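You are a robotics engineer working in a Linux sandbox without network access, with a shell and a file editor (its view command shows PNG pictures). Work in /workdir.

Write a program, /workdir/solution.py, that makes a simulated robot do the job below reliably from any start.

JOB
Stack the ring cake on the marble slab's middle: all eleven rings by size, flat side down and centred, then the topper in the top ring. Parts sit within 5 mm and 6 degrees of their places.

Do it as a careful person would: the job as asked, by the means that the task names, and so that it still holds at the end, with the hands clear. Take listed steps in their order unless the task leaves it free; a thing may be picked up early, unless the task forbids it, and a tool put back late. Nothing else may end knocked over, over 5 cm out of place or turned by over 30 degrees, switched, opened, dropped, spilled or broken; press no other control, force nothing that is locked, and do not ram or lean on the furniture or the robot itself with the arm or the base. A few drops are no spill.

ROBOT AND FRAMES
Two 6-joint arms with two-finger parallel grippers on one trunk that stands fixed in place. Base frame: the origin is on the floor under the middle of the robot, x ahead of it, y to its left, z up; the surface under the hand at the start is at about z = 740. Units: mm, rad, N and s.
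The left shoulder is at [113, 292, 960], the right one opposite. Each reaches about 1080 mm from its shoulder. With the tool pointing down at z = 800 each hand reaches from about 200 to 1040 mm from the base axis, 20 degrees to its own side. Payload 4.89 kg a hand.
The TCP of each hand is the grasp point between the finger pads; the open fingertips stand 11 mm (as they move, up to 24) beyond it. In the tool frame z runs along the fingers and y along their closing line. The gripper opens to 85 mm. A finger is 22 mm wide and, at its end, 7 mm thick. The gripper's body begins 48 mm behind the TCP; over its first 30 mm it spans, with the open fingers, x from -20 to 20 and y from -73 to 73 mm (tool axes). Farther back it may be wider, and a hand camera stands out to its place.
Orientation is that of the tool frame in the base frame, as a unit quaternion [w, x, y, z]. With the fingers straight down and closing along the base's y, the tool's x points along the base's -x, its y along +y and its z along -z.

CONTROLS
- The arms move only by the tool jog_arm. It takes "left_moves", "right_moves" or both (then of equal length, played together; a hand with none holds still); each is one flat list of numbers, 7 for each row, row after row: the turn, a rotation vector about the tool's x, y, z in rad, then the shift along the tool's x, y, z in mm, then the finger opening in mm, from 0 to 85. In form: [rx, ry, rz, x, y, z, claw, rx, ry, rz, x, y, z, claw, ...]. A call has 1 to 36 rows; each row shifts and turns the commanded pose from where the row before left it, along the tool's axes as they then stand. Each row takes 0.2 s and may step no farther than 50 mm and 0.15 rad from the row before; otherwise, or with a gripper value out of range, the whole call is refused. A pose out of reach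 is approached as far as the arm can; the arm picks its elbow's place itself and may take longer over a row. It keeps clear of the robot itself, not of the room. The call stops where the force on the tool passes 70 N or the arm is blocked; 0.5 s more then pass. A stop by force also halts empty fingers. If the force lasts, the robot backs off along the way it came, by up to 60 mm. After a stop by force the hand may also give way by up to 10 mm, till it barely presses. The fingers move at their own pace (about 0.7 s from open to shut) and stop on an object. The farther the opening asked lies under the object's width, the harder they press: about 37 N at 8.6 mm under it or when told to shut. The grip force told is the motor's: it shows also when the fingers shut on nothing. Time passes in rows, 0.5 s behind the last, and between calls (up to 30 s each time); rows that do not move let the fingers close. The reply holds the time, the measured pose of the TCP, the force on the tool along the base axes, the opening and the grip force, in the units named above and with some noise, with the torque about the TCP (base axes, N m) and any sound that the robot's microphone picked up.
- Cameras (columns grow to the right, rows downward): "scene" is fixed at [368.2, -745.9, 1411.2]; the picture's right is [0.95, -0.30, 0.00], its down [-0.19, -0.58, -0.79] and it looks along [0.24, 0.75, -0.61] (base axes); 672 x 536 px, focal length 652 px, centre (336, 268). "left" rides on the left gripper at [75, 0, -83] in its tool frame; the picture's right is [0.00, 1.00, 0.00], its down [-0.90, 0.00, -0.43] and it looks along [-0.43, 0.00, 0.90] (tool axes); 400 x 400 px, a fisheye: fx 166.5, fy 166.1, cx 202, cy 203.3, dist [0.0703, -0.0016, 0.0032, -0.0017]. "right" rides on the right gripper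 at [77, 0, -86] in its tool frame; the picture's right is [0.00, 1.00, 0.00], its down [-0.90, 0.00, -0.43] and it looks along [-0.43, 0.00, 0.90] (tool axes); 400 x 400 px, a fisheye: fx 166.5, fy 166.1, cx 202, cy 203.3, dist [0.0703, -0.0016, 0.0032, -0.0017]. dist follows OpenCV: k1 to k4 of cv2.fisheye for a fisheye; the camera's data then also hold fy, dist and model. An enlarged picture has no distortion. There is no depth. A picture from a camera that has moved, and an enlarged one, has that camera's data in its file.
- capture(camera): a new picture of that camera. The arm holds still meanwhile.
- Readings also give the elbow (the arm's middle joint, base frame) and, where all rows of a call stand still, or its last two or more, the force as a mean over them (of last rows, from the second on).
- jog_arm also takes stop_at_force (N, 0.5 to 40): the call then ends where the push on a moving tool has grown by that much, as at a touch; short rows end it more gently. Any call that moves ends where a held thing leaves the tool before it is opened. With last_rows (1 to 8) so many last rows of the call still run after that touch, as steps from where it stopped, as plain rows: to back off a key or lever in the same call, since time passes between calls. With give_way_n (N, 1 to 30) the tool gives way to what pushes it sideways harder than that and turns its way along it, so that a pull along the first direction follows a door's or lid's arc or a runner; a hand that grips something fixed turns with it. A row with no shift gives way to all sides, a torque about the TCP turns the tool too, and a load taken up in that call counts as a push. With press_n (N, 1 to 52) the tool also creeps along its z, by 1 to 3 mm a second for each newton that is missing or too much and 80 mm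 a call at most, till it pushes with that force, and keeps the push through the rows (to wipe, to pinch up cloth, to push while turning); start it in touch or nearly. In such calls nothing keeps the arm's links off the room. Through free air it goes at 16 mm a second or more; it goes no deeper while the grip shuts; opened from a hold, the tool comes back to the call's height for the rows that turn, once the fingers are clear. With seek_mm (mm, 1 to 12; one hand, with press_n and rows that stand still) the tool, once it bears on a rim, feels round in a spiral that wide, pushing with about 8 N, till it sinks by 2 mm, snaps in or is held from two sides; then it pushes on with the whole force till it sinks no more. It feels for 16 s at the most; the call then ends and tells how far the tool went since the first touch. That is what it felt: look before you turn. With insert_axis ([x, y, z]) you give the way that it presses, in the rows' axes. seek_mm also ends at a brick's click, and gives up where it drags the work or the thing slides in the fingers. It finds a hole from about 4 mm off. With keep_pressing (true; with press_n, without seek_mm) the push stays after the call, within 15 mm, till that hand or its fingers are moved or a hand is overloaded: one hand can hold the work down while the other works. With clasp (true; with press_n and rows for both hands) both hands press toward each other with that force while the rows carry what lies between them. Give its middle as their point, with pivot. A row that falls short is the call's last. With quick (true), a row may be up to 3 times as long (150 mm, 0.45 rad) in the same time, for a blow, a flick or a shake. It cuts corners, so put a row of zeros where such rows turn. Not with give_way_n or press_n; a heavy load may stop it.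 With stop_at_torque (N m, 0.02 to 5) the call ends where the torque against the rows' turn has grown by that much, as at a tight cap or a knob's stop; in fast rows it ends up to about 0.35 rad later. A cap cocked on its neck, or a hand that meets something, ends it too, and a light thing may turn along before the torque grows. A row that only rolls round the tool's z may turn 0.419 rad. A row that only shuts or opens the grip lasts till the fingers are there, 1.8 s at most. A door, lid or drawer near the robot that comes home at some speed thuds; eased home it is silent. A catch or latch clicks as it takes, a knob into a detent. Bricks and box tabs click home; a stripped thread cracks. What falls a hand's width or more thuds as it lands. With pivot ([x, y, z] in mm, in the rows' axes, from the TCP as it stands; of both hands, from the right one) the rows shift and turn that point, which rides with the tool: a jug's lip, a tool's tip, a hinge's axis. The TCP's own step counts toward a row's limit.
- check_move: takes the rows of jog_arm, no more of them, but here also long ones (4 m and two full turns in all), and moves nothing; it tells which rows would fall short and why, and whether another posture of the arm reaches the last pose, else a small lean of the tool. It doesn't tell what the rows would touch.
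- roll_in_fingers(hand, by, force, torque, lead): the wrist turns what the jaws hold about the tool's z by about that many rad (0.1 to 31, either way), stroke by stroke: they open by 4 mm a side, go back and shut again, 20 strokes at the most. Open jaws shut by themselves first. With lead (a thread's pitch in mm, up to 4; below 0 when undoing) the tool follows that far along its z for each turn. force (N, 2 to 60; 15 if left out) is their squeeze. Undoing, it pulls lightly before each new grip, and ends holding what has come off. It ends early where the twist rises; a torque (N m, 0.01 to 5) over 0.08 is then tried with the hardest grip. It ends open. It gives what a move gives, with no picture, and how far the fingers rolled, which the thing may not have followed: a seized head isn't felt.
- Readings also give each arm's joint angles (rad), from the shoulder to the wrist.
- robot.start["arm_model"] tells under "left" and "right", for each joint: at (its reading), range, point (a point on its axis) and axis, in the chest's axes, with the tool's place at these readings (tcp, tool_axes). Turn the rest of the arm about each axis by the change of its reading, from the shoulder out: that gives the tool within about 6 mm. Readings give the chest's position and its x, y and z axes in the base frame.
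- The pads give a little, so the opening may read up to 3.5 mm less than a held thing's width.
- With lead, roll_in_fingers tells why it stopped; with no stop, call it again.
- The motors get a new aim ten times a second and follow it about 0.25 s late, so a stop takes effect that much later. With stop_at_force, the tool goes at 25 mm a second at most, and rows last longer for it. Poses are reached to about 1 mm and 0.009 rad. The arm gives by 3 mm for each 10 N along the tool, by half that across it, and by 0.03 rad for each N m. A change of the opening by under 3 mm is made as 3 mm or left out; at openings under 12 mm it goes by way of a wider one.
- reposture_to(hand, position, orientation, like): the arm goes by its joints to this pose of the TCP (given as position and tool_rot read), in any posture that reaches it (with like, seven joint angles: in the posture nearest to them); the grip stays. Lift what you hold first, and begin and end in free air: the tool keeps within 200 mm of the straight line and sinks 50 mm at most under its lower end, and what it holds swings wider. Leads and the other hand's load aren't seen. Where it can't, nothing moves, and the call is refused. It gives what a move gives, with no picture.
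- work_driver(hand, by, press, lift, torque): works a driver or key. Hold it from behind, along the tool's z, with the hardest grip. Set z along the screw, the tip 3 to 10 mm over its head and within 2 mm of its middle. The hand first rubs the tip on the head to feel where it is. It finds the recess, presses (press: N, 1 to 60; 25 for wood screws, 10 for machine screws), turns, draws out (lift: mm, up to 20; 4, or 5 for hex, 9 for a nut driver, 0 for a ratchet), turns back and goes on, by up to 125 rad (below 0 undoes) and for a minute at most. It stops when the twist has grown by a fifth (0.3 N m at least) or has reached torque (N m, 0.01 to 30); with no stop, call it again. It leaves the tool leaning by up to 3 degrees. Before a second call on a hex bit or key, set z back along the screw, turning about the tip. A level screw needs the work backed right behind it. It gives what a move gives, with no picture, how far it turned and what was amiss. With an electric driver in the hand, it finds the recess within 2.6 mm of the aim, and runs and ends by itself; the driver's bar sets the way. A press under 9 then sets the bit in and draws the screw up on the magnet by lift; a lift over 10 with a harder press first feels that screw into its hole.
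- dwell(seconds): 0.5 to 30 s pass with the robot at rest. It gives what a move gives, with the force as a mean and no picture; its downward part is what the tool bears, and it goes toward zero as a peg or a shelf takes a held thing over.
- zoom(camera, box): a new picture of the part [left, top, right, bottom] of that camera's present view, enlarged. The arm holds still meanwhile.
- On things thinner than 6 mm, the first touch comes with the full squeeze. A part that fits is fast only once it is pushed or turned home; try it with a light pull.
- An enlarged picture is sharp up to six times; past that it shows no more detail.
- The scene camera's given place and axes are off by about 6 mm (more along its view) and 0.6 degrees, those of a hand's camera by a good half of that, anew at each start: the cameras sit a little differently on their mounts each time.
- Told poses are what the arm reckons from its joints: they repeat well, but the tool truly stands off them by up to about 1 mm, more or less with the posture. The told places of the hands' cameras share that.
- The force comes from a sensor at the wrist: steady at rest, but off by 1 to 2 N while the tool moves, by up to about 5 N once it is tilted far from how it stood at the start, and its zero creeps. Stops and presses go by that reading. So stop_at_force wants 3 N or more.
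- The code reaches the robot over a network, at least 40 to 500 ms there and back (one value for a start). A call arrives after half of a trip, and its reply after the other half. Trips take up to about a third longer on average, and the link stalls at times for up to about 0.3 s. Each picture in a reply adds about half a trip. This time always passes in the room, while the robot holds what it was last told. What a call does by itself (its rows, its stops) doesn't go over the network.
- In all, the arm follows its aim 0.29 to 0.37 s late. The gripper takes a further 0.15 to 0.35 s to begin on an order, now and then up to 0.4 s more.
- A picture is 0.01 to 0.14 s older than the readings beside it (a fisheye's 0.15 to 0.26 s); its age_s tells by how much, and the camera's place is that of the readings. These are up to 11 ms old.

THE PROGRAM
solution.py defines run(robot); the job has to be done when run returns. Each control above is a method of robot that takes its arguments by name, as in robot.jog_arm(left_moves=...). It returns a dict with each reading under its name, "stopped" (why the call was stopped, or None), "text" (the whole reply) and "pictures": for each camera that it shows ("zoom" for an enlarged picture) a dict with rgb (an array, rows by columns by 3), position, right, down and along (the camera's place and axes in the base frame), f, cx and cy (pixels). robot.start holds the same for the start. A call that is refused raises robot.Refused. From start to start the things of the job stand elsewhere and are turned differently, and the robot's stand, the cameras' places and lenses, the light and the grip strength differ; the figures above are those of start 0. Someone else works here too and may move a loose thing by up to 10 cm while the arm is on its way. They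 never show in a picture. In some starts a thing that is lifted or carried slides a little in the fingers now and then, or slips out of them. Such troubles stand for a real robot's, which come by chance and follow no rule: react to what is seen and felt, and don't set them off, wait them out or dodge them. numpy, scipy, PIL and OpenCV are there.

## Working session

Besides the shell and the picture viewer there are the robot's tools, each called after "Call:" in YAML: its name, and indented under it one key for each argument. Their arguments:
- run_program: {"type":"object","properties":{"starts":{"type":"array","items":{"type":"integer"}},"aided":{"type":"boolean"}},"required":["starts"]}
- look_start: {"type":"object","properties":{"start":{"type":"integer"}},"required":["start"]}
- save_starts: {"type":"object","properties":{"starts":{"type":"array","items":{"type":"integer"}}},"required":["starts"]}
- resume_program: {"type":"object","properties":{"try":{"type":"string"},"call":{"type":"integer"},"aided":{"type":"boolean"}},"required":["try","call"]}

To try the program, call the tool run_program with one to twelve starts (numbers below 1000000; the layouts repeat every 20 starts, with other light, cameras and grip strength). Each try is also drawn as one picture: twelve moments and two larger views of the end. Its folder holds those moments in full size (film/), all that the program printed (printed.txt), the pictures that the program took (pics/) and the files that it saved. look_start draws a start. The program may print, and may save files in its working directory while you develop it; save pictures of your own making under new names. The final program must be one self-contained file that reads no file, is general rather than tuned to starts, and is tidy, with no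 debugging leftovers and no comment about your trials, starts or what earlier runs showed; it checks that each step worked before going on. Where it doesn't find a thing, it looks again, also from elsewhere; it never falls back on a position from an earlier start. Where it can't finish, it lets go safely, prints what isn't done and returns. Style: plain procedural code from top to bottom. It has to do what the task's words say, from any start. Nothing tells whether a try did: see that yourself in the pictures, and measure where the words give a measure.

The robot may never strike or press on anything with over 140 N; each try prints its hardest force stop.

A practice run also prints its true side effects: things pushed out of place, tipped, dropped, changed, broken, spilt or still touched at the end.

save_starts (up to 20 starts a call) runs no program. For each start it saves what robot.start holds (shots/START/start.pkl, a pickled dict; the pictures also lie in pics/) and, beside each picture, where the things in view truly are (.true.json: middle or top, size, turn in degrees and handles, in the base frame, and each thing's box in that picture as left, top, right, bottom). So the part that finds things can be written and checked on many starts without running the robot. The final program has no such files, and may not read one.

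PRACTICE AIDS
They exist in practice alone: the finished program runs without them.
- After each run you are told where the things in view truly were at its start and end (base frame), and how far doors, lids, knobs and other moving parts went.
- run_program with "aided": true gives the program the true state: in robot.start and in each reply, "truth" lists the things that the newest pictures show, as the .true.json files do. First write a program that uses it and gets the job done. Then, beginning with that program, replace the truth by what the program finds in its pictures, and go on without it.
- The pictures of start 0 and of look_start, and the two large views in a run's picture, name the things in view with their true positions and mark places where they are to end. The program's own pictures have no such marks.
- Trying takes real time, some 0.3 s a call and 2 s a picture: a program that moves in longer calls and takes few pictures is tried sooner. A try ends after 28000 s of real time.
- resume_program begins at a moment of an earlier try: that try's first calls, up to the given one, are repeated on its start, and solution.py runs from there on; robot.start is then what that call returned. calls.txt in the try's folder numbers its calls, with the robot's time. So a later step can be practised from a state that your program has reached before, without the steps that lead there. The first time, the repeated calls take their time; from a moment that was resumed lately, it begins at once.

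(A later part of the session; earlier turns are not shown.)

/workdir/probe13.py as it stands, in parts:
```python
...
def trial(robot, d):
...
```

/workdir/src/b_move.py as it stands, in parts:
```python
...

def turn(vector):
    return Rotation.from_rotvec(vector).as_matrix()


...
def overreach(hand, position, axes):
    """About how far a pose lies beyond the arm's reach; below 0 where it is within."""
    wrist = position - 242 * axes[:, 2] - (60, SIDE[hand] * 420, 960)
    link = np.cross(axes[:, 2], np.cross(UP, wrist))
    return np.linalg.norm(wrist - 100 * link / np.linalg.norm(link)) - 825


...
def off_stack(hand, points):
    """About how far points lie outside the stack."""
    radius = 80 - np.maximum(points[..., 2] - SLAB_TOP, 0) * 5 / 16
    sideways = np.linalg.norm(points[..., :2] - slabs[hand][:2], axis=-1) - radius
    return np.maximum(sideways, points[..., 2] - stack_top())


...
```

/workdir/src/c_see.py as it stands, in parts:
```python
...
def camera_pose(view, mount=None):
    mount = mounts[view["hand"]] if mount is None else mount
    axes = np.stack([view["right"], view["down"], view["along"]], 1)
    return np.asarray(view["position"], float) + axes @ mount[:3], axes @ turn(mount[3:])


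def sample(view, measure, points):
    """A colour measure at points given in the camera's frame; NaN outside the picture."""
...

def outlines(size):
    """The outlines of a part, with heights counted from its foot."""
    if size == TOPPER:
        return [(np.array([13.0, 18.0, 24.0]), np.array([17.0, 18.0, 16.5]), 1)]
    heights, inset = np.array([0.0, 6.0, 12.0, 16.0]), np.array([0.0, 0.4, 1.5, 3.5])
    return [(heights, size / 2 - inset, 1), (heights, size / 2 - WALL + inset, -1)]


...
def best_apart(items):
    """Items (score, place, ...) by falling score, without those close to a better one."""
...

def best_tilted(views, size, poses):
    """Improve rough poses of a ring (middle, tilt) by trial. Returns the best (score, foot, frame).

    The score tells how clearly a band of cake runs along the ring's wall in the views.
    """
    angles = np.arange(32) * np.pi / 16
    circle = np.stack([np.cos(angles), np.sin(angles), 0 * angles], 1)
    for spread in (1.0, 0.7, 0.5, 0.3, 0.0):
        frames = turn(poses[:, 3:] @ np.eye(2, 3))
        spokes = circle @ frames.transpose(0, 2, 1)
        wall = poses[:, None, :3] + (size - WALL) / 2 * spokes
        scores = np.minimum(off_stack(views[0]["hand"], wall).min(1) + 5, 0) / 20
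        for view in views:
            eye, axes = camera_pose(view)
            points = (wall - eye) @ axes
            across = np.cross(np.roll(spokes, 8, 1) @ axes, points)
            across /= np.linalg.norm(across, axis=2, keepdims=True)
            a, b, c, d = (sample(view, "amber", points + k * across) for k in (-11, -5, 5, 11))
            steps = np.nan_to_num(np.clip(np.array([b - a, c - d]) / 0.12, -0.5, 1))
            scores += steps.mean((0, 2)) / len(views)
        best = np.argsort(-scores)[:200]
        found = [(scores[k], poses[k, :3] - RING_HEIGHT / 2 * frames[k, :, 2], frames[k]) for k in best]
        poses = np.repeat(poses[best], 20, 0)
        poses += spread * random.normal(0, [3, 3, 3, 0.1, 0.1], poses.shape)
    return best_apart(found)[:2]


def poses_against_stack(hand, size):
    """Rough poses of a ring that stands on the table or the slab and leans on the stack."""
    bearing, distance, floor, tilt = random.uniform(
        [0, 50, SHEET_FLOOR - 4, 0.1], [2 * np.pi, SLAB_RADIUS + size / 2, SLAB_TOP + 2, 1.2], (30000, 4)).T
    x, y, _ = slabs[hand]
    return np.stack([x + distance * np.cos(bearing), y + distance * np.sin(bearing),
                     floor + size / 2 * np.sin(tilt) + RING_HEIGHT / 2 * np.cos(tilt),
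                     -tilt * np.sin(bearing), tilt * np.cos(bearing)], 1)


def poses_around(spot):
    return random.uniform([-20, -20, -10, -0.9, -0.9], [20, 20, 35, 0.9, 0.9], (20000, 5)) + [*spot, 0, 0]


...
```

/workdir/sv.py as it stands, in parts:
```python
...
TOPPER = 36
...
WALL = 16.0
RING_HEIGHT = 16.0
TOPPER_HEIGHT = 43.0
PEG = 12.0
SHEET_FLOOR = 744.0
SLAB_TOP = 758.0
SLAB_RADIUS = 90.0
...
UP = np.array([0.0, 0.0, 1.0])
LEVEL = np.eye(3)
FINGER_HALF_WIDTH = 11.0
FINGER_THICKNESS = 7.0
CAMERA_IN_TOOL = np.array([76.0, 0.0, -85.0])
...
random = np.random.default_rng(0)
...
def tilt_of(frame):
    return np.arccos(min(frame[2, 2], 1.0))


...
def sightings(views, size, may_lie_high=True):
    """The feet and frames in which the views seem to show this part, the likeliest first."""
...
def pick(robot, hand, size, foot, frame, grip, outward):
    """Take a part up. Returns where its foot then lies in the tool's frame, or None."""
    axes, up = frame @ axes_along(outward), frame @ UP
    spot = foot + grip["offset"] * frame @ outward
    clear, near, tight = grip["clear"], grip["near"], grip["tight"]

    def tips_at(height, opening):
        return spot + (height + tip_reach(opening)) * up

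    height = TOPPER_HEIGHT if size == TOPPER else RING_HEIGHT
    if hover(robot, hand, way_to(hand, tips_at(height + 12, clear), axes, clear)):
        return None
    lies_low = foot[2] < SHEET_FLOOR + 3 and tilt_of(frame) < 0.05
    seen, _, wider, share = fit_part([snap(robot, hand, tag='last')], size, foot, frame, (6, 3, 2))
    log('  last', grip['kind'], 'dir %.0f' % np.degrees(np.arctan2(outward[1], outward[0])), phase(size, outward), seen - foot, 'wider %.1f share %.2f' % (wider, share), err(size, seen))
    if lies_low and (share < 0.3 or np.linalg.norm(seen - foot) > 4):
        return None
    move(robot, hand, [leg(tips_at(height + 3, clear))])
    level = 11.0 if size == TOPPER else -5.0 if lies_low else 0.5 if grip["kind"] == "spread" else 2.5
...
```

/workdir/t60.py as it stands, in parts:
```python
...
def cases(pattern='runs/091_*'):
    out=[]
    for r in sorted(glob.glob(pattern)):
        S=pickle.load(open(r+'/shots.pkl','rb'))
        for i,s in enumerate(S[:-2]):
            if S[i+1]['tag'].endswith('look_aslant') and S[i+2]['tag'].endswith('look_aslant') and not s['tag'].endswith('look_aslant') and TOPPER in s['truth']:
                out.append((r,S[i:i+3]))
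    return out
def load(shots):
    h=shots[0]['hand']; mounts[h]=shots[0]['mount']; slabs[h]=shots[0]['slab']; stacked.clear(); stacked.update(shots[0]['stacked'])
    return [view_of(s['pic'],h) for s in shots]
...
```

View /tmp/top.png

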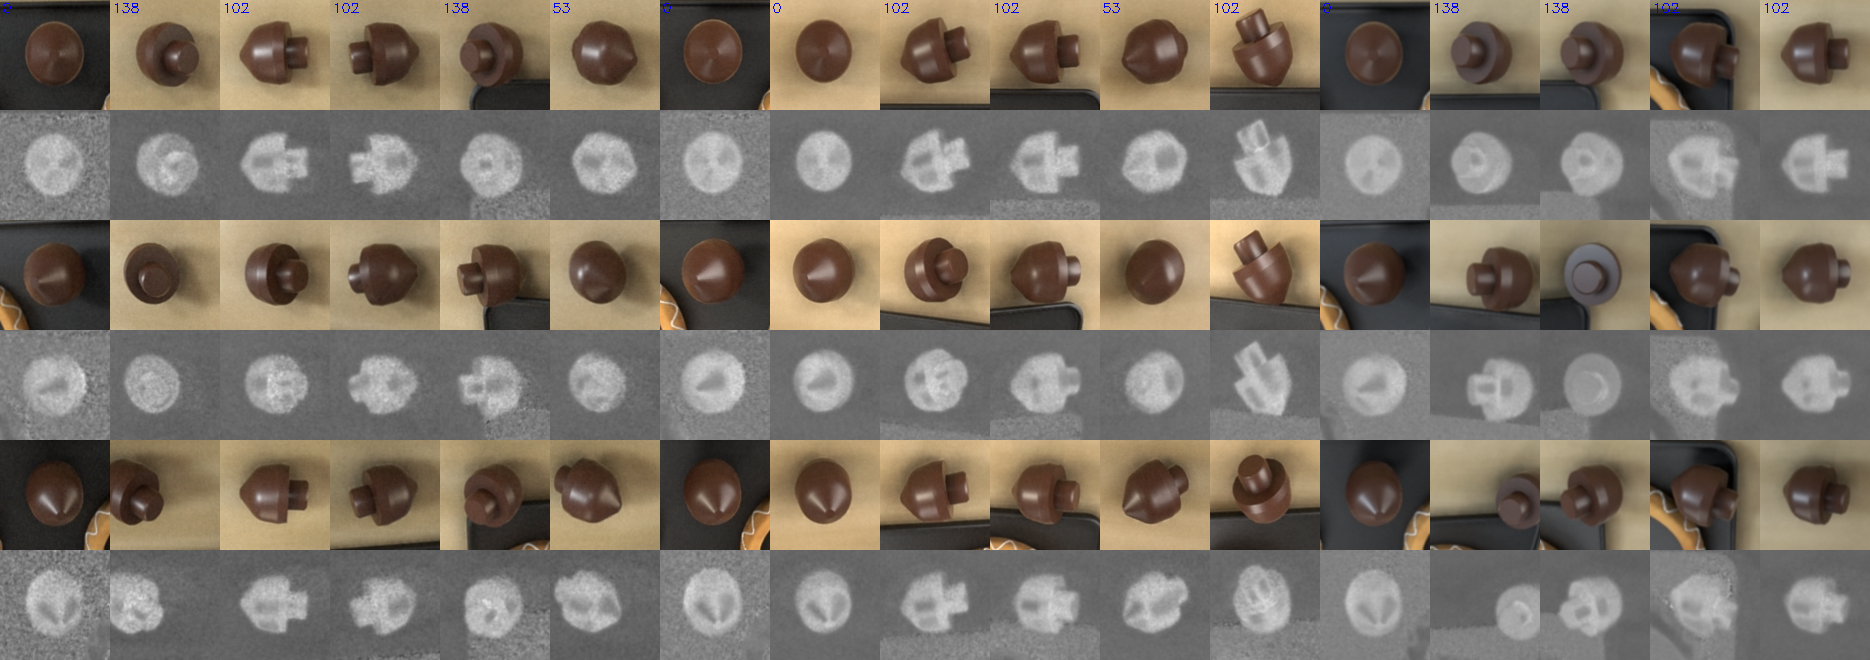

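```bash
cd /workdir && python3 - <<'EOF'
p='src/c_see.py'; s=open(p).read()
a=s.index('def best_tilted'); b=s.index('def poses_against_stack')
s=s[:a]+'''def ring_scores(views, size, middles, frames):
    """For each pose of a ring, how clearly a band of cake runs along its wall in the views."""
    spokes = CIRCLE @ frames.transpose(0, 2, 1)
    wall = middles[:, None] + (size - WALL) / 2 * spokes
    scores = np.minimum(off_stack(views[0]["hand"], wall).min(1) + 5, 0) / 20
    for view in views:
        eye, axes = camera_pose(view)
        points = (wall - eye) @ axes
        across = unit(np.cross(np.roll(spokes, 8, 1) @ axes, points))
        a, b, c, d = (sample(view, "amber", points + k * across) for k in (-11, -5, 5, 11))
        steps = np.nan_to_num(np.clip(np.array([b - a, c - d]) / 0.12, -0.5, 1))
        scores += steps.mean((0, 2)) / len(views)
    return scores


def topper_scores(views, middles, frames):
    """For each pose of the topper, how clearly the chocolate ends at its outermost points."""
    heights, radii = TOPPER_PROFILE
    scores = 0
    for view in views:
        eye, axes = camera_pose(view)
        centres, spines = (middles - eye)[:, None] @ axes, frames[:, None, :, 2] @ axes
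        outward = unit(np.cross(CIRCLE, centres))
        along = np.sum(outward * spines, 2, keepdims=True)
        farthest = np.argmax(along * heights + np.sqrt(1 - along ** 2) * radii, 2, keepdims=True)
        points = (centres + (heights[farthest] - TOPPER_HEIGHT / 2) * spines
                  + radii[farthest] * unit(outward - along * spines))
        for k in (1.5, 4):
            step = sample(view, "cocoa", points - k * outward) - sample(view, "cocoa", points + k * outward)
            scores += np.nan_to_num(np.clip(step / 0.1, -0.5, 1)).mean(1) / 2 / len(views)
    return scores


def best_tilted(views, size, poses):
    """Improve rough poses of a part (middle, tilt) by trial. Returns the best (score, foot, frame)."""
    for spread in (1.0, 0.7, 0.5, 0.3, 0.0):
        middles, frames = poses[:, :3], turn(poses[:, 3:] @ np.eye(2, 3))
        if size == TOPPER:
            scores = topper_scores(views, middles, frames)
        else:
            scores = ring_scores(views, size, middles, frames)
        feet = middles - height_of(size) / 2 * frames[:, :, 2]
        best = np.argsort(-scores)[:200]
        poses = np.repeat(poses[best], 20, 0)
        poses += spread * random.normal(0, [3, 3, 3, 0.1, 0.1], poses.shape)
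    return best_apart([(scores[k], feet[k], frames[k]) for k in best])[:2]


'''+s[b:]
s=s.replace('''def poses_around(spot):
    return random.uniform([-20, -20, -10, -0.9, -0.9], [20, 20, 35, 0.9, 0.9], (20000, 5)) + [*spot, 0, 0]
''','''def poses_around(size, foot):
    """Rough poses of a part that was seen near this foot."""
    middle = foot + (20 if size == TOPPER else 12) * UP
    spread = np.array([8, 8, 8, 2.7, 2.7] if size == TOPPER else [20, 20, 22, 0.9, 0.9])
    return random.uniform(-spread, spread, (20000, 5)) + [*middle, 0, 0]
''')
s=s.replace('''def outlines(size):''','''def height_of(size):
    return TOPPER_HEIGHT if size == TOPPER else RING_HEIGHT


def outlines(size):''')
open(p,'w').write(s)
p='src/b_move.py'; s=open(p).read()
s=s.replace('''def turn(vector):''','''def unit(vectors):
    return vectors / np.linalg.norm(vectors, axis=-1, keepdims=True)


def turn(vector):''')
s=s.replace('''    link = np.cross(axes[:, 2], np.cross(UP, wrist))
    return np.linalg.norm(wrist - 100 * link / np.linalg.norm(link)) - 825''','''    link = unit(np.cross(axes[:, 2], np.cross(UP, wrist)))
    return np.linalg.norm(wrist - 100 * link) - 825''')
open(p,'w').write(s)
p='src/a_head.py'; s=open(p).read()
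s=s.replace('PEG = 12.0\n','PEG = 12.0\nTOPPER_PROFILE = np.array([[0, 12, 17, 31, 43], [8.9, 18, 18, 15, 1.5]])  # heights and radii\n')
s=s.replace('LEVEL = np.eye(3)\n','LEVEL = np.eye(3)\nCIRCLE = np.array([[np.cos(angle), np.sin(angle), 0] for angle in np.arange(32) * np.pi / 16])\n')
open(p,'w').write(s)
p='src/d_job.py'; s=open(p).read()
s=s.replace('poses_around(spot)','poses_around(size, spot)').replace('    height = TOPPER_HEIGHT if size == TOPPER else RING_HEIGHT\n','    height = height_of(size)\n')
open(p,'w').write(s)
EOF
sh mk.sh; cat > t61.py <<'EOF'
import sys,time
from t60 import *
import sv
sv.log=lambda *a:None
np.set_printoptions(precision=1,suppress=True,linewidth=200)
for r,sh in cases():
    V=load(sh); t=sh[0]['truth'][TOPPER]
    spot=sightings(V[:1],TOPPER)[0][0]; t0=time.time()
    o=[]
    for k in range(3):
        sc,foot,fr=best_tilted(V,TOPPER,poses_around(TOPPER,spot))[0]; a=fr[:,2]
        o.append('%.2f tilt %3.0f dir %4.0f %s'%(sc,np.degrees(tilt_of(fr)),np.degrees(np.arctan2(a[1],a[0])),foot+21.5*a-t['centre']))
    print(r[-3:],t['tilt'],spot+20*UP-t['centre'],' | '.join(o),'%.1fs'%((time.time()-t0)/3))
EOF
python3 t61.py
```

```text
201 0 [ 0.5 -0.2 -1. ] 0.88 tilt   2 dir -132 [ 1.4 -0.8  1. ] | 0.90 tilt   5 dir  130 [ 0.5 -0.2  1.9] | 0.87 tilt  13 dir -118 [ 0.6 -1.2  1.3] 0.7s
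201 138 [-0.3  2.6  6. ] 0.58 tilt  43 dir  117 [  1.8 -16.9  -9.2] | 0.56 tilt  73 dir  104 [  0.6 -11.5  -5.1] | 0.55 tilt  48 dir  108 [-0.2 -6.9  1.7] 0.7s
201 102 [-1.  1.  7.] 0.93 tilt 108 dir  -85 [ 0.2 -1.7 -1.7] | 0.94 tilt 109 dir  -85 [ 0.  -2.1 -0.4] | 0.94 tilt 108 dir  -86 [-0.2 -1.8 -1.1] 0.7s
201 102 [ 0.  -0.8  7. ] 0.87 tilt 104 dir   96 [ 0.6 -0.1 -1.5] | 0.87 tilt 103 dir   95 [ 0.4  0.1 -1.6] | 0.87 tilt 100 dir   96 [ 0.1  0.3 -1.5] 0.7s
201 138 [ 0.9 -1.1  6. ] 0.93 tilt 155 dir  -35 [ 2.7 -2.1 -3.9] | 0.93 tilt 155 dir  -24 [ 2.6 -2.5 -3.6] | 0.93 tilt 154 dir  -32 [ 2.6 -2.8 -3.5] 0.7s
201 53 [ 0.4 -0.4  5. ] 0.74 tilt 161 dir  -93 [-0.4 -6.9 -6.8] | 0.75 tilt 164 dir  -60 [ 0.1 -6.3 -7. ] | 0.75 tilt 162 dir  -64 [ 0.2 -6.2 -6.7] 0.7s
210 0 [-0.3 -1.7 -1. ] 0.97 tilt   9 dir -153 [-1.5 -1.4  2.2] | 0.97 tilt   3 dir -179 [-0.6 -1.5  0.8] | 0.96 tilt   9 dir  -84 [-0.8 -1.9  0.7] 0.7s
210 0 [-1.7 -1.3  3. ] 0.93 tilt 162 dir  -23 [ 0.6 -1.5 -5.7] | 0.93 tilt   8 dir  -30 [-0.7 -1.1  0.9] | 0.93 tilt   2 dir  127 [-1.4 -0.5  1.6] 0.7s
210 102 [-1.  -0.1  7. ] 0.97 tilt 106 dir  -72 [-0.6 -2.1 -0.7] | 0.97 tilt 105 dir  -72 [-0.5 -2.3 -0.7] | 0.97 tilt 109 dir  -71 [-0.2 -2.3 -0.8] 0.7s
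210 102 [-1.2  1.   7. ] 0.92 tilt 100 dir  -84 [ 0.2 -1.  -0.8] | 0.91 tilt 101 dir  -84 [-0.1 -1.2 -0.4] | 0.92 tilt 105 dir  -85 [ 0.2 -1.3 -1.4] 0.7s
210 53 [-1.3  0.3  5. ] 0.94 tilt  38 dir  -86 [-0.4 -1.4  1.2] | 0.94 tilt  38 dir  -90 [-0.6 -1.7  1.2] | 0.94 tilt  42 dir  -80 [-0.2 -1.5  1. ] 0.7s
210 102 [-2.7 -1.   7. ] 0.97 tilt 106 dir   24 [-0.4 -0.4 -0.3] | 0.97 tilt 105 dir   24 [-0.3 -0.3 -0.3] | 0.97 tilt 105 dir   25 [-0.1 -0.5 -0.9] 0.7s
215 0 [ 1.4 -0.5 -1. ] 0.88 tilt   5 dir  126 [ 1.  -0.7  0.4] | 0.87 tilt   4 dir -170 [ 0.7 -1.1  0.7] | 0.88 tilt   7 dir  142 [ 0.7 -0.4  1.2] 0.7s
215 138 [-0.9 -3.3  6. ] 0.46 tilt  97 dir  -66 [ 5.1  6.4 -4.3] | 0.46 tilt  95 dir  -69 [ 4.8  5.  -3.1] | 0.45 tilt  98 dir  -65 [ 4.1  5.3 -3.4] 0.7s
215 138 [ 0.3 -1.3  6. ] 0.93 tilt 143 dir   83 [ 0.4  0.1 -2. ] | 0.93 tilt 144 dir   87 [ 0.3  0.1 -1.8] | 0.93 tilt 142 dir   83 [ 0.5  0.2 -1.8] 0.7s
215 102 [ 1.3 -1.   3. ] 0.84 tilt  95 dir -103 [ 0.3 -2.1 -0.7] | 0.84 tilt 100 dir -100 [ 0.6 -2.3 -0.4] | 0.84 tilt  99 dir -103 [ 0.4 -2.4 -0.8] 0.7s
215 102 [-0.1  0.7  7. ] 0.84 tilt 105 dir  -89 [-0.1 -1.1 -1.1] | 0.84 tilt 104 dir  -90 [ 0.  -0.9 -0.2] | 0.83 tilt 163 dir  -34 [ 1.4  0.4 -5.4] 0.7s/workdir/sv.py:320: RuntimeWarning: invalid value encountered in sqrt
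  farthest = np.argmax(along * heights + np.sqrt(1 - along ** 2) * radii, 2, keepdims=True)
```

```bash
cd /workdir; ls; wc -l src/*; cat src/a_head.py src/b_move.py
```

```text
__pycache__
base.py
dev.py
dv.py
exp_drop.py
exp_free.py
exp_lv.py
exp_push.py
exp_sq.py
exp_sq2.py
exp_wedge.py
exp_wg.py
icing.pkl
lg.sh
lib.py
mk.sh
mkfinal.py
phase_data.pkl
pics
probe1.py
probe10.py
probe11.py
probe12.py
probe13.py
probe14.py
probe15.py
probe16.py
probe2.py
probe3.py
probe4.py
probe5.py
probe6.py
probe7.py
probe8.py
probe9.py
probe_common.py
rs.py
runs
sheet.py
shots
sm.sh
solution.py
src
src_old1
src_old2
src_old3
src_old4
src_old5
src_old6
st.py
st9.py
start0
sv.py
t1.py
t10.py
t11.py
t12.py
t13.py
t14.py
t15.py
t16.py
t17.py
t18.py
t19.py
t2.py
t20.py
t21.py
t22.py
t23.py
t24.py
t25.py
t26.py
t27.py
t28.py
t29.py
t3.py
t30.py
t31.py
t32.py
t33.py
t34.py
t4.py
t40.py
t41.py
t42.py
t43.py
t44.py
t45.py
t46.py
t47.py
t48.py
t49.py
t5.py
t50.py
t51.py
t52.py
t53.py
t54.py
t55.py
t56.py
t57.py
t6.py
t60.py
t61.py
t7.py
t8.py
t9.py
vis.py
   47 src/a_head.py
  111 src/b_move.py
  381 src/c_see.py
  517 src/d_job.py
  103 src/z_dev.py
 1159 total
"""Stack the ring cake on the middle of the marble slab, then set the topper in the top ring."""
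import cv2
import numpy as np
from scipy.optimize import least_squares
from scipy.spatial.transform import Rotation

# Sizes and heights in mm. A ring is named by its outer diameter.
RINGS = (150, 140, 130, 120, 110, 100, 90, 80, 70, 60, 50)
TOPPER = 36
PARTS = (*RINGS, TOPPER)
WALL = 16.0
RING_HEIGHT = 16.0
TOPPER_HEIGHT = 43.0
PEG = 12.0
TOPPER_PROFILE = np.array([[0, 12, 17, 31, 43], [8.9, 18, 18, 15, 1.5]])  # heights and radii
SHEET_FLOOR = 744.0
SLAB_TOP = 758.0
SLAB_RADIUS = 90.0

# An outline is (heights, radii, side): side is 1 for an outer face and -1 for a hole.
SLAB_OUTLINE = (np.array([-16.0, -1.0]), np.array([SLAB_RADIUS, SLAB_RADIUS]), 1)

SIDE = {"left": 1.0, "right": -1.0}
SHOULDER = (113.0, 292.0)
UP = np.array([0.0, 0.0, 1.0])
LEVEL = np.eye(3)
CIRCLE = np.array([[np.cos(angle), np.sin(angle), 0] for angle in np.arange(32) * np.pi / 16])
FINGER_HALF_WIDTH = 11.0
FINGER_THICKNESS = 7.0
CAMERA_IN_TOOL = np.array([76.0, 0.0, -85.0])
HAND_CORNERS = np.array([[102, 0, -80], [70, 0, -80], [-58, 0, -80], [0, 73, -48], [0, -73, -48],
                         [0, 50, 11], [0, -50, 11], [0, 0, 24]])
PIXEL_BELOW_CAMERA = (202, 129)
LIFT = 35.0
FIRST_PINCH = 12.4

random = np.random.default_rng(0)
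readings = {}   # the newest value of each reading
aims = {}       # per hand: the commanded position, axes and opening
mounts = {}     # per hand: shift and turn of its camera against the told mount
slabs = {}      # per hand: the middle of the slab's top as that arm reckons it
surveys = {}    # per hand: its newest wide view of the table
loaded = {}     # per hand that carries a part: the grip, and its pose just after the lift
stacked = {}    # per part on the stack, from the bottom up: how far it sits off its place
last_seen = {}  # per part: where its foot was seen last
attempts = {}   # per part: the places and directions in which it was gripped


# ---------------------------------------------------------------- moving

def unit(vectors):
    return vectors / np.linalg.norm(vectors, axis=-1, keepdims=True)


def turn(vector):
    return Rotation.from_rotvec(vector).as_matrix()


def pointing_down(yaw=0.0):
    return turn(yaw * UP) @ np.diag([-1.0, 1.0, -1.0])


def measured_pose(hand):
    w, x, y, z = readings[hand + "_tool_rot"]
    position = np.array(readings[hand + "_position"], float)
    return position, Rotation.from_quat([x, y, z, w]).as_matrix()


def tip_reach(opening):
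    """How far the fingertips stand beyond the TCP at this opening."""
    return float(np.interp(opening, [0, 16, 30, 40, 50, 60, 70, 85],
                           [24.2, 24.1, 23.3, 22.2, 20.7, 18.6, 16.0, 10.6]))


def overreach(hand, position, axes):
    """About how far a pose lies beyond the arm's reach; below 0 where it is within."""
    wrist = position - 242 * axes[:, 2] - (60, SIDE[hand] * 420, 960)
    link = unit(np.cross(axes[:, 2], np.cross(UP, wrist)))
    return np.linalg.norm(wrist - 100 * link) - 825


def leg(position=None, axes=None, opening=None, step=40.0):
    """One straight piece of a move; what is left out stays as it is."""
    return position, axes, opening, step


def pause(rows):
    return [leg()] * rows


def move(robot, hand, legs, **options):
    """Run the legs in as few calls as possible. Returns why the arm stopped, or None."""
    position, axes, opening = aims[hand]
    rows = []
    for goal, goal_axes, goal_opening, step in legs:
        goal = position if goal is None else np.array(goal, float)
        goal_axes = axes if goal_axes is None else goal_axes
        opening = opening if goal_opening is None else goal_opening
        spin = Rotation.from_matrix(axes.T @ goal_axes).as_rotvec()
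        count = int(np.ceil(max(1, np.linalg.norm(goal - position) / step - 1e-6,
                                np.linalg.norm(spin) / 0.14)))
        for _ in range(count):
            shift = axes.T @ (goal - position) / count
            rows.append([float(v) for v in (*(spin / count), *shift, opening)])
            axes = axes @ turn(spin / count)
        position, axes = goal, goal_axes
    for first in range(0, len(rows), 36):
        batch = rows[first:first + 36]
        readings.update(robot.jog_arm(**{hand + "_moves": sum(batch, [])}, **options))
        if readings["stopped"]:
            aims[hand] = (*measured_pose(hand), batch[-1][6])
            return readings["stopped"]
    aims[hand] = (position, axes, opening)
    if np.linalg.norm(measured_pose(hand)[0] - position) > 5:
        aims[hand] = (*measured_pose(hand), opening)
        return "the pose was not reached"
    return None


def hover(robot, hand, legs):
    """Run the legs, let the arm come to rest, and count further moves from its measured position."""
    stopped = move(robot, hand, legs + pause(3))
    aims[hand] = (measured_pose(hand)[0], *aims[hand][1:])
    return stopped


def stack_top():
    return SLAB_TOP + RING_HEIGHT * len(stacked) + (15 if TOPPER in stacked else 0)


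def way_to(hand, goal, axes, opening=None):
    """Legs that take a hand to the goal over the top of the stack."""
    start = aims[hand][0]
    height = max(stack_top() + 70, min(start[2], goal[2]))
    return [leg([*start[:2], max(start[2], height)]),
            leg([*goal[:2], max(goal[2], height)], axes, opening),
            leg(goal)]


def park(robot, hand):
    """Take a hand aside, well clear of the stack and of the other arm."""
    middle = next(iter(slabs.values()), np.zeros(3))
    goal = np.array([450, middle[1] + SIDE[hand] * 400, max(1000, stack_top() + 70)])
    if np.linalg.norm(aims[hand][0] - goal) > 50:
        move(robot, hand, way_to(hand, goal, pointing_down()))


def off_stack(hand, points):
    """About how far points lie outside the stack."""
    radius = 80 - np.maximum(points[..., 2] - SLAB_TOP, 0) * 5 / 16
    sideways = np.linalg.norm(points[..., :2] - slabs[hand][:2], axis=-1) - radius
    return np.maximum(sideways, points[..., 2] - stack_top())


def stack_clearance(hand, position, axes):
    """How far the fingers, the knuckles and the camera of a hand stay from the stack."""
    return off_stack(hand, position + HAND_CORNERS @ axes.T).min()
```

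```bash
cd /workdir; cat src/c_see.py
```

```text
# ---------------------------------------------------------------- seeing

def view_of(picture, hand):
    """A picture with the colour measures that tell cake and chocolate from the rest."""
    view = dict(picture, hand=hand)
    rgb = cv2.GaussianBlur(np.asarray(picture["rgb"], np.float32), (0, 0), 0.7)
    red, green, blue = cv2.split(rgb)
    total = red + green + blue + 30
    view["warm"] = (red - blue) / total
    view["pale"] = -view["warm"]
    view["amber"] = (red - blue) / 255
    view["cocoa"] = 2 * (red - 2 * green + blue) / total
    view["light"] = np.log(total)
    view["icing"] = cv2.morphologyEx(view["pale"], cv2.MORPH_TOPHAT, np.ones((7, 7)))
    return view


def snap(robot, hand, half=None):
    """A view from the hand's camera: the whole fisheye, or enlarged around the point below."""
    if half is None:
        return view_of(robot.capture(camera=hand)["pictures"][hand], hand)
    u, v = PIXEL_BELOW_CAMERA
    reply = robot.zoom(camera=hand, box=[u - half, v - half, u + half, v + half])
    return view_of(reply["pictures"]["zoom"], hand)


def easy_yaw(hand, spot):
    """A turn of the hand that keeps the TCP within reach while its camera is over a far spot."""
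    ahead, aside = spot[0] - SHOULDER[0], spot[1] - SIDE[hand] * SHOULDER[1]
    return 0.0 if np.hypot(ahead + CAMERA_IN_TOOL[0], aside) < 720 else -1.5 * np.sign(aside)


def look_at(robot, hand, spot, distance, half=None, yaw=None, aside=0.0, back=0.0):
    """View a spot from this far above, leaning to the hand's own side or back to the robot."""
    yaw = easy_yaw(hand, spot) if yaw is None else yaw
    tip = turn([-SIDE[hand] * aside, -back, 0])
    axes = tip @ pointing_down(yaw)
    goal = spot + distance * tip @ UP - axes @ CAMERA_IN_TOOL
    while stacked and stack_clearance(hand, goal, axes) < 40:
        goal = goal + 10 * tip @ UP
    park(robot, "left" if hand == "right" else "right")
    hover(robot, hand, way_to(hand, goal, axes, None if hand in loaded else 85))
    return snap(robot, hand, half)


def look_aslant(robot, hand, spot, distance):
    """Two slanting views. The arm leans away from the stack, or, far out, away from the walls."""
    side = 1 if abs(spot[1] - slabs[hand][1]) < 170 else -1
    return [look_at(robot, hand, spot, distance, 80, 0.0, side * aside, back)
            for aside, back in ((0.48, 0.15), (-0.15, 0.5))]


def camera_pose(view, mount=None):
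    mount = mounts[view["hand"]] if mount is None else mount
    axes = np.stack([view["right"], view["down"], view["along"]], 1)
    return np.asarray(view["position"], float) + axes @ mount[:3], axes @ turn(mount[3:])


def sample(view, measure, points):
    """A colour measure at points given in the camera's frame; NaN outside the picture."""
    x, y, z = np.moveaxis(points, -1, 0)
    if view.get("dist") is not None:
        radius = np.hypot(x, y) + 1e-9
        angle = np.arctan2(radius, z)
        bent = angle * np.polyval([*view["dist"][::-1], 1], angle ** 2)
        scale = np.where(angle < 1.3, bent / radius, 1e3)
    else:
        scale = 1 / np.maximum(z, 1e-3)
    u = view["cx"] - 0.5 + view["f"] * scale * x
    v = view["cy"] - 0.5 + (view.get("fy") or view["f"]) * scale * y
    return cv2.remap(view[measure], u.astype(np.float32), v.astype(np.float32),
                     cv2.INTER_LINEAR, borderValue=float("nan"))


def circles(view, measure, height, rims, least_step):
    """The best places, as (score, x, y), for concentric rims (radius, side) at this height.

    The score is the share of the rims across which the measure falls toward their side.
    """
    cell = 1.5
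    eye, axes = camera_pose(view)
    steps = np.arange(-200, 201) * cell
    x, y = np.meshgrid(eye[0] + steps, eye[1] + steps)
    plan = sample(view, measure, (np.dstack([x, y, np.full_like(x, height)]) - eye) @ axes)
    plan = cv2.GaussianBlur(plan, (0, 0), 1.0)
    slope = np.nan_to_num(np.gradient(plan)[::-1])
    slope /= np.maximum(cv2.dilate(np.hypot(*slope), np.ones((7, 7))), least_step / 5)
    span = int(max(radius for radius, _ in rims) / cell) + 4
    offset = np.array(np.meshgrid(*[np.arange(-span, span + 1) * cell] * 2))
    distance = np.hypot(*offset) + 1e-6
    kernel = np.zeros_like(offset)
    for radius, side in rims:
        band = np.exp(-0.5 * ((distance - radius) / 1.2) ** 2)
        kernel -= side * band / band.sum() * offset / distance / len(rims)
    score = sum(cv2.filter2D(s.astype(np.float32), -1, k.astype(np.float32),
                             borderType=cv2.BORDER_CONSTANT) for s, k in zip(slope, kernel))
    found = []
    for _ in range(4):
        best = np.unravel_index(score.argmax(), score.shape)
        found.append((float(score[best]), x[best], y[best]))
        score[np.hypot(x - x[best], y - y[best]) < 20] = -1
    return found


def height_of(size):
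    return TOPPER_HEIGHT if size == TOPPER else RING_HEIGHT


def outlines(size):
    """The outlines of a part, with heights counted from its foot."""
    if size == TOPPER:
        return [(np.array([13.0, 18.0, 24.0]), np.array([17.0, 18.0, 16.5]), 1)]
    heights, inset = np.array([0.0, 6.0, 12.0, 16.0]), np.array([0.0, 0.4, 1.5, 3.5])
    return [(heights, size / 2 - inset, 1), (heights, size / 2 - WALL + inset, -1)]


def candidates(view, size, heights):
    """The best (score, foot) of this part in a view, if it lies at one of these heights."""
    if size == TOPPER:
        measure, middle, rims = "cocoa", 18, [(TOPPER / 2, 1)]
    else:
        measure, middle, rims = "warm", 8, [(size / 2, 1), (size / 2 - WALL, -1)]
    found = [(score, np.array([x, y, height])) for height in heights
             for score, x, y in circles(view, measure, height + middle, rims, 0.1) if score > 0.15]
    return best_apart(found)[:4]


def best_apart(items):
    """Items (score, place, ...) by falling score, without those close to a better one."""
    kept = []
    for item in sorted(items, key=lambda item: -item[0]):
        if all(np.linalg.norm((item[1] - other[1])[:2]) > 15 for other in kept):
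            kept.append(item)
    return kept


def ring_scores(views, size, middles, frames):
    """For each pose of a ring, how clearly a band of cake runs along its wall in the views."""
    spokes = CIRCLE @ frames.transpose(0, 2, 1)
    wall = middles[:, None] + (size - WALL) / 2 * spokes
    scores = np.minimum(off_stack(views[0]["hand"], wall).min(1) + 5, 0) / 20
    for view in views:
        eye, axes = camera_pose(view)
        points = (wall - eye) @ axes
        across = unit(np.cross(np.roll(spokes, 8, 1) @ axes, points))
        a, b, c, d = (sample(view, "amber", points + k * across) for k in (-11, -5, 5, 11))
        steps = np.nan_to_num(np.clip(np.array([b - a, c - d]) / 0.12, -0.5, 1))
        scores += steps.mean((0, 2)) / len(views)
    return scores


def topper_scores(views, middles, frames):
    """For each pose of the topper, how clearly the chocolate ends at its outermost points."""
    heights, radii = TOPPER_PROFILE
    scores = 0
    for view in views:
        eye, axes = camera_pose(view)
        centres, spines = (middles - eye)[:, None] @ axes, frames[:, None, :, 2] @ axes
        outward = unit(np.cross(CIRCLE, centres))
        along = np.sum(outward * spines, 2, keepdims=True)
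        farthest = np.argmax(along * heights + np.sqrt(1 - along ** 2) * radii, 2, keepdims=True)
        points = (centres + (heights[farthest] - TOPPER_HEIGHT / 2) * spines
                  + radii[farthest] * unit(outward - along * spines))
        for k in (1.5, 4):
            step = sample(view, "cocoa", points - k * outward) - sample(view, "cocoa", points + k * outward)
            scores += np.nan_to_num(np.clip(step / 0.1, -0.5, 1)).mean(1) / 2 / len(views)
    return scores


def best_tilted(views, size, poses):
    """Improve rough poses of a part (middle, tilt) by trial. Returns the best (score, foot, frame)."""
    for spread in (1.0, 0.7, 0.5, 0.3, 0.0):
        middles, frames = poses[:, :3], turn(poses[:, 3:] @ np.eye(2, 3))
        if size == TOPPER:
            scores = topper_scores(views, middles, frames)
        else:
            scores = ring_scores(views, size, middles, frames)
        feet = middles - height_of(size) / 2 * frames[:, :, 2]
        best = np.argsort(-scores)[:200]
        poses = np.repeat(poses[best], 20, 0)
        poses += spread * random.normal(0, [3, 3, 3, 0.1, 0.1], poses.shape)
    return best_apart([(scores[k], feet[k], frames[k]) for k in best])[:2]


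def poses_against_stack(hand, size):
    """Rough poses of a ring that stands on the table or the slab and leans on the stack."""
    bearing, distance, floor, tilt = random.uniform(
        [0, 50, SHEET_FLOOR - 4, 0.1], [2 * np.pi, SLAB_RADIUS + size / 2, SLAB_TOP + 2, 1.2], (30000, 4)).T
    x, y, _ = slabs[hand]
    return np.stack([x + distance * np.cos(bearing), y + distance * np.sin(bearing),
                     floor + size / 2 * np.sin(tilt) + RING_HEIGHT / 2 * np.cos(tilt),
                     -tilt * np.sin(bearing), tilt * np.cos(bearing)], 1)


def poses_around(size, foot):
    """Rough poses of a part that was seen near this foot."""
    middle = foot + (20 if size == TOPPER else 12) * UP
    spread = np.array([8, 8, 8, 2.7, 2.7] if size == TOPPER else [20, 20, 22, 0.9, 0.9])
    return random.uniform(-spread, spread, (20000, 5)) + [*middle, 0, 0]


def trace(view, measure, origin, frame, outline, reach, least_step, mount=None, shoulders=False):
    """Rays, in the camera's frame, to the strongest edge near an outline on each of 120 spokes.

    With shoulders, only those spokes are used on which the ray slants away from the face, so
    that neither the icing nor a ring below makes the edge. Their number is returned too.
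    """
    eye, axes = camera_pose(view, mount)
    local_eye = np.linalg.solve(frame, eye - origin)
    angles = np.arange(120) * 2 * np.pi / 120
    spokes = np.stack([np.cos(angles), np.sin(angles), 0 * angles], 1)
    heights, radii, side = outline
    gain = local_eye[2] / (local_eye[2] - heights)
    centres = local_eye[:2] * (1 - gain[:, None])
    along = spokes[:, :2] @ centres.T
    cuts = along + np.sqrt(np.maximum(along ** 2 - (centres ** 2).sum(1) + (radii * gain) ** 2, 0))
    expected = side * np.max(side * cuts, 1)
    slant = side * (expected - spokes @ local_eye) / local_eye[2]
    used = slant > (-np.inf if not shoulders else 0.3 if side > 0 else 0.07)

    def rays_at(offsets):
        points = spokes[:, None] * (expected[:, None] + side * offsets)[..., None]
        return (points @ frame.T + origin - eye) @ axes

    pitch, width = 0.25, 6
    offsets = np.arange(-reach - 1.5, reach + 1.6, pitch)
    sums = np.pad(np.cumsum(sample(view, measure, rays_at(offsets)), 1), ((0, 0), (1, 0)))
    drop = (2 * sums[:, width:-width] - sums[:, :-2 * width] - sums[:, 2 * width:]) / width
    in_view = np.isfinite(drop).all(1)
    drop = np.nan_to_num(drop)
    best = drop.argmax(1)
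    inside = (best > 0) & (best < drop.shape[1] - 1)
    best = np.clip(best, 1, drop.shape[1] - 2)
    before, peak, after = (drop[np.arange(120), best + k] for k in (-1, 0, 1))
    fine = np.clip(0.5 * (before - after) / np.minimum(before - 2 * peak + after, -1e-9), -1, 1)
    rays = rays_at((offsets[0] + (best + fine + width - 0.5) * pitch)[:, None])[:, 0]
    return rays[used & in_view & inside & (peak > least_step)], used.sum()


def misses(view, rays, origin, frame, outline, mount=None):
    """By how many mm each ray passes clear of an outline."""
    eye, axes = camera_pose(view, mount)
    to_local = np.linalg.inv(frame)
    eye, rays = to_local @ (eye - origin), rays @ (to_local @ axes).T
    heights, radii, side = outline
    run_out = (heights - eye[2]) / rays[:, 2:]
    distance = np.hypot(eye[0] + run_out * rays[:, :1], eye[1] + run_out * rays[:, 1:2])
    return np.min(side * (distance - radii), 1)


def fit(views, measure, shape, guess, slack, reaches, least_step, shoulders=False):
    """Fit shape(values) -> (origin, frame, outlines, mount) to the edges in the views.

    Each value may stray from its guess by about its slack. Returns the values and the share of
    the outlines that the edges bear out.
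    """
    guess, slack = np.array(guess, float), np.array(slack, float)
    values = guess

    def errors(trial):
        origin, frame, lines, mount = shape(trial)
        return np.concatenate([misses(view, rays, origin, frame, lines[k], mount)
                               for view, k, rays, _ in edges])

    def softened(trial, scale):
        miss = errors(trial)
        miss = np.sign(miss) * scale * np.sqrt(np.log1p((miss / scale) ** 2))
        return np.concatenate([miss, (trial - guess) / slack])

    for reach in reaches:
        origin, frame, lines, mount = shape(values)
        edges = [(view, k, *trace(view, measure, origin, frame, line, reach, least_step, mount,
                                  shoulders))
                 for view in views for k, line in enumerate(lines)]
        values = least_squares(softened, values, args=(max(0.6, reach / 6),), x_scale=slack,
                               max_nfev=40).x
    return values, np.sum(np.abs(errors(values)) < 1.5) / max(sum(edge[3] for edge in edges), 1)


def fit_slab(view, guess, reaches=(8, 3, 2.5)):
    def shape(values):
        return np.array([*values, guess[2]]), LEVEL, [SLAB_OUTLINE], None
    values, share = fit([view], "pale", shape, guess[:2], [30, 30], reaches, 0.015)
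    return np.array([*values, guess[2]]), share


def fit_part(views, size, foot, frame=LEVEL, reaches=(9, 6, 3, 2), rise=0.01, lean=1e-4, wider=5):
    """A part's foot and frame, how much wider it looks, and the share of it seen.

    Its height, tilt and width may stray from the guess by about rise, lean and wider.
    """
    def shape(values):
        lines = [(heights, radii + values[5] / 2 + side * values[6], side)
                 for heights, radii, side in outlines(size)]
        return foot + values[:3], turn([*values[3:5], 0]) @ frame, lines, None
    values, share = fit(views, "cocoa" if size == TOPPER else "warm", shape, np.zeros(7),
                        [30, 30, rise, lean, lean, wider, 2], reaches, 0.03)
    return *shape(values)[:2], values[5], share


def oval(along, across):
    """The stretch of a ring that is slightly out of round."""
    return np.array([[1 + along, across, 0], [across, 1 - along, 0], [0, 0, 1]])


def fit_pose(views, size, foot, frame):
    """A ring's foot and frame from its shoulders, how much wider it looks, and the share seen."""
    def shape(values):
        lines = [(heights, radii + values[5] / 2, side) for heights, radii, side in outlines(size)]
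        return foot + values[:3], turn([*values[3:5], 0]) @ frame @ oval(*values[6:]), lines, None
    values, share = fit(views, "amber", shape, np.zeros(8), [30, 30, 20, 0.2, 0.2, 5, 0.003, 0.003],
                        (8, 5, 3, 2), 0.04, shoulders=True)
    return foot + values[:3], turn([*values[3:5], 0]) @ frame, values[5], share


def fit_hole(view, size, guess):
    """The foot of the stack's top ring from its hole, how much wider that looks, and the share seen."""
    heights, radii, side = outlines(size)[1]

    def shape(values):
        lines = [(heights, radii + values[2], side)]
        return np.array([*values[:2], guess[2]]), oval(*values[3:]), lines, None
    values, share = fit([view], "amber", shape, [*guess[:2], 1, 0, 0], [30, 30, 2, 0.003, 0.003],
                        (min(14, radii[0] - 2), 6, 3, 2), 0.05)
    return np.array([*values[:2], guess[2]]), 2 * (values[2] - 1), share


def fit_icing(views, size, foot):
    """How far a ring's wavy line of icing lies off this foot, and how clearly it shows there."""
    steps = np.arange(-24.0, 25)
    shifts = np.stack([grid.ravel() for grid in np.meshgrid(steps, steps, 0)], 1)
    waves, phases = round(0.15 * size + 0.75), np.arange(12)[:, None] * np.pi / 6
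    scores = 0
    for view in views:
        eye, axes = camera_pose(view)
        angles = np.arctan2(eye[1] - foot[1], eye[0] - foot[0]) + np.linspace(-1.1, 1.1, 80)
        heights = 8.3 + 5.4 * np.sin(waves * angles + phases)
        radii = np.interp(heights, *outlines(size)[0][:2]) + 0.5
        line = foot + np.stack([radii * np.cos(angles), radii * np.sin(angles), heights], 2)
        points = ((line - eye) @ axes + (shifts @ axes)[:, None, None]).reshape(-1, len(angles), 3)
        scores += np.nan_to_num(sample(view, "icing", points)).mean(1).reshape(len(shifts), -1)
    contrast = (scores.max(1) - scores.mean(1)) / len(views)
    return shifts[contrast.argmax()], contrast.max()


def lobe_angle(view, size, foot, frame):
    """A ring's wall has eight faint lobes. Returns the angle of one in the ring's frame."""
    eye, axes = camera_pose(view)
    local_eye, wave = frame.T @ (eye - foot), 0
    for outline in outlines(size):
        rays, _ = trace(view, "amber", foot, frame, outline, 3, 0.03)
        bulge = outline[2] * misses(view, rays, foot, frame, outline)
        rays = rays @ axes.T @ frame
        x, y, _ = (local_eye - rays * local_eye[2] / rays[:, 2:]).T
        phases = np.outer(np.arctan2(y, x), [0, 1, 2, 3, 4, 8])
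        terms = np.hstack([np.cos(phases), np.sin(phases)])
        weights = np.ones(len(rays))
        for _ in range(4):
            parts = np.linalg.lstsq(terms * weights[:, None], bulge * weights, rcond=1e-3)[0]
            weights = 1 / np.hypot(1, (bulge - terms @ parts) / 0.25)
        wave += parts[5] + 1j * parts[11]
    return np.angle(wave) / 8


def fit_droop(view, size, held):
    """The angle by which the far side of a pinched ring hangs down."""
    position, axes = measured_pose(view["hand"])
    half_height = RING_HEIGHT / 2 * UP

    def shape(values):
        droop, roll, slide, squash, blur = values
        frame = turn([droop, roll, 0]) @ np.diag([1, squash, -1])
        foot = [slide, 0, held[2]] - half_height + frame @ ([0, held[1], 0] - half_height)
        lines = [(h, radii + side * blur, side) for h, radii, side in outlines(size)]
        return position + axes @ foot, axes @ frame, lines, None
    fits = [fit([view], "warm", shape, [np.sign(held[1]) * droop, 0, 0, 0.8, 0],
                [0.2, 0.05, 1.5, 0.1, 0.5], (12, 8, 4, 2.5), 0.03) for droop in (0.0, 0.25)]
    values, _ = max(fits, key=lambda result: result[1])
    log('  droop', [('%.2f %.2f %.1f %.2f %.1f' % tuple(v), '%.2f' % sh) for v, sh in fits])
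    return values[0] * np.sign(held[1])
```

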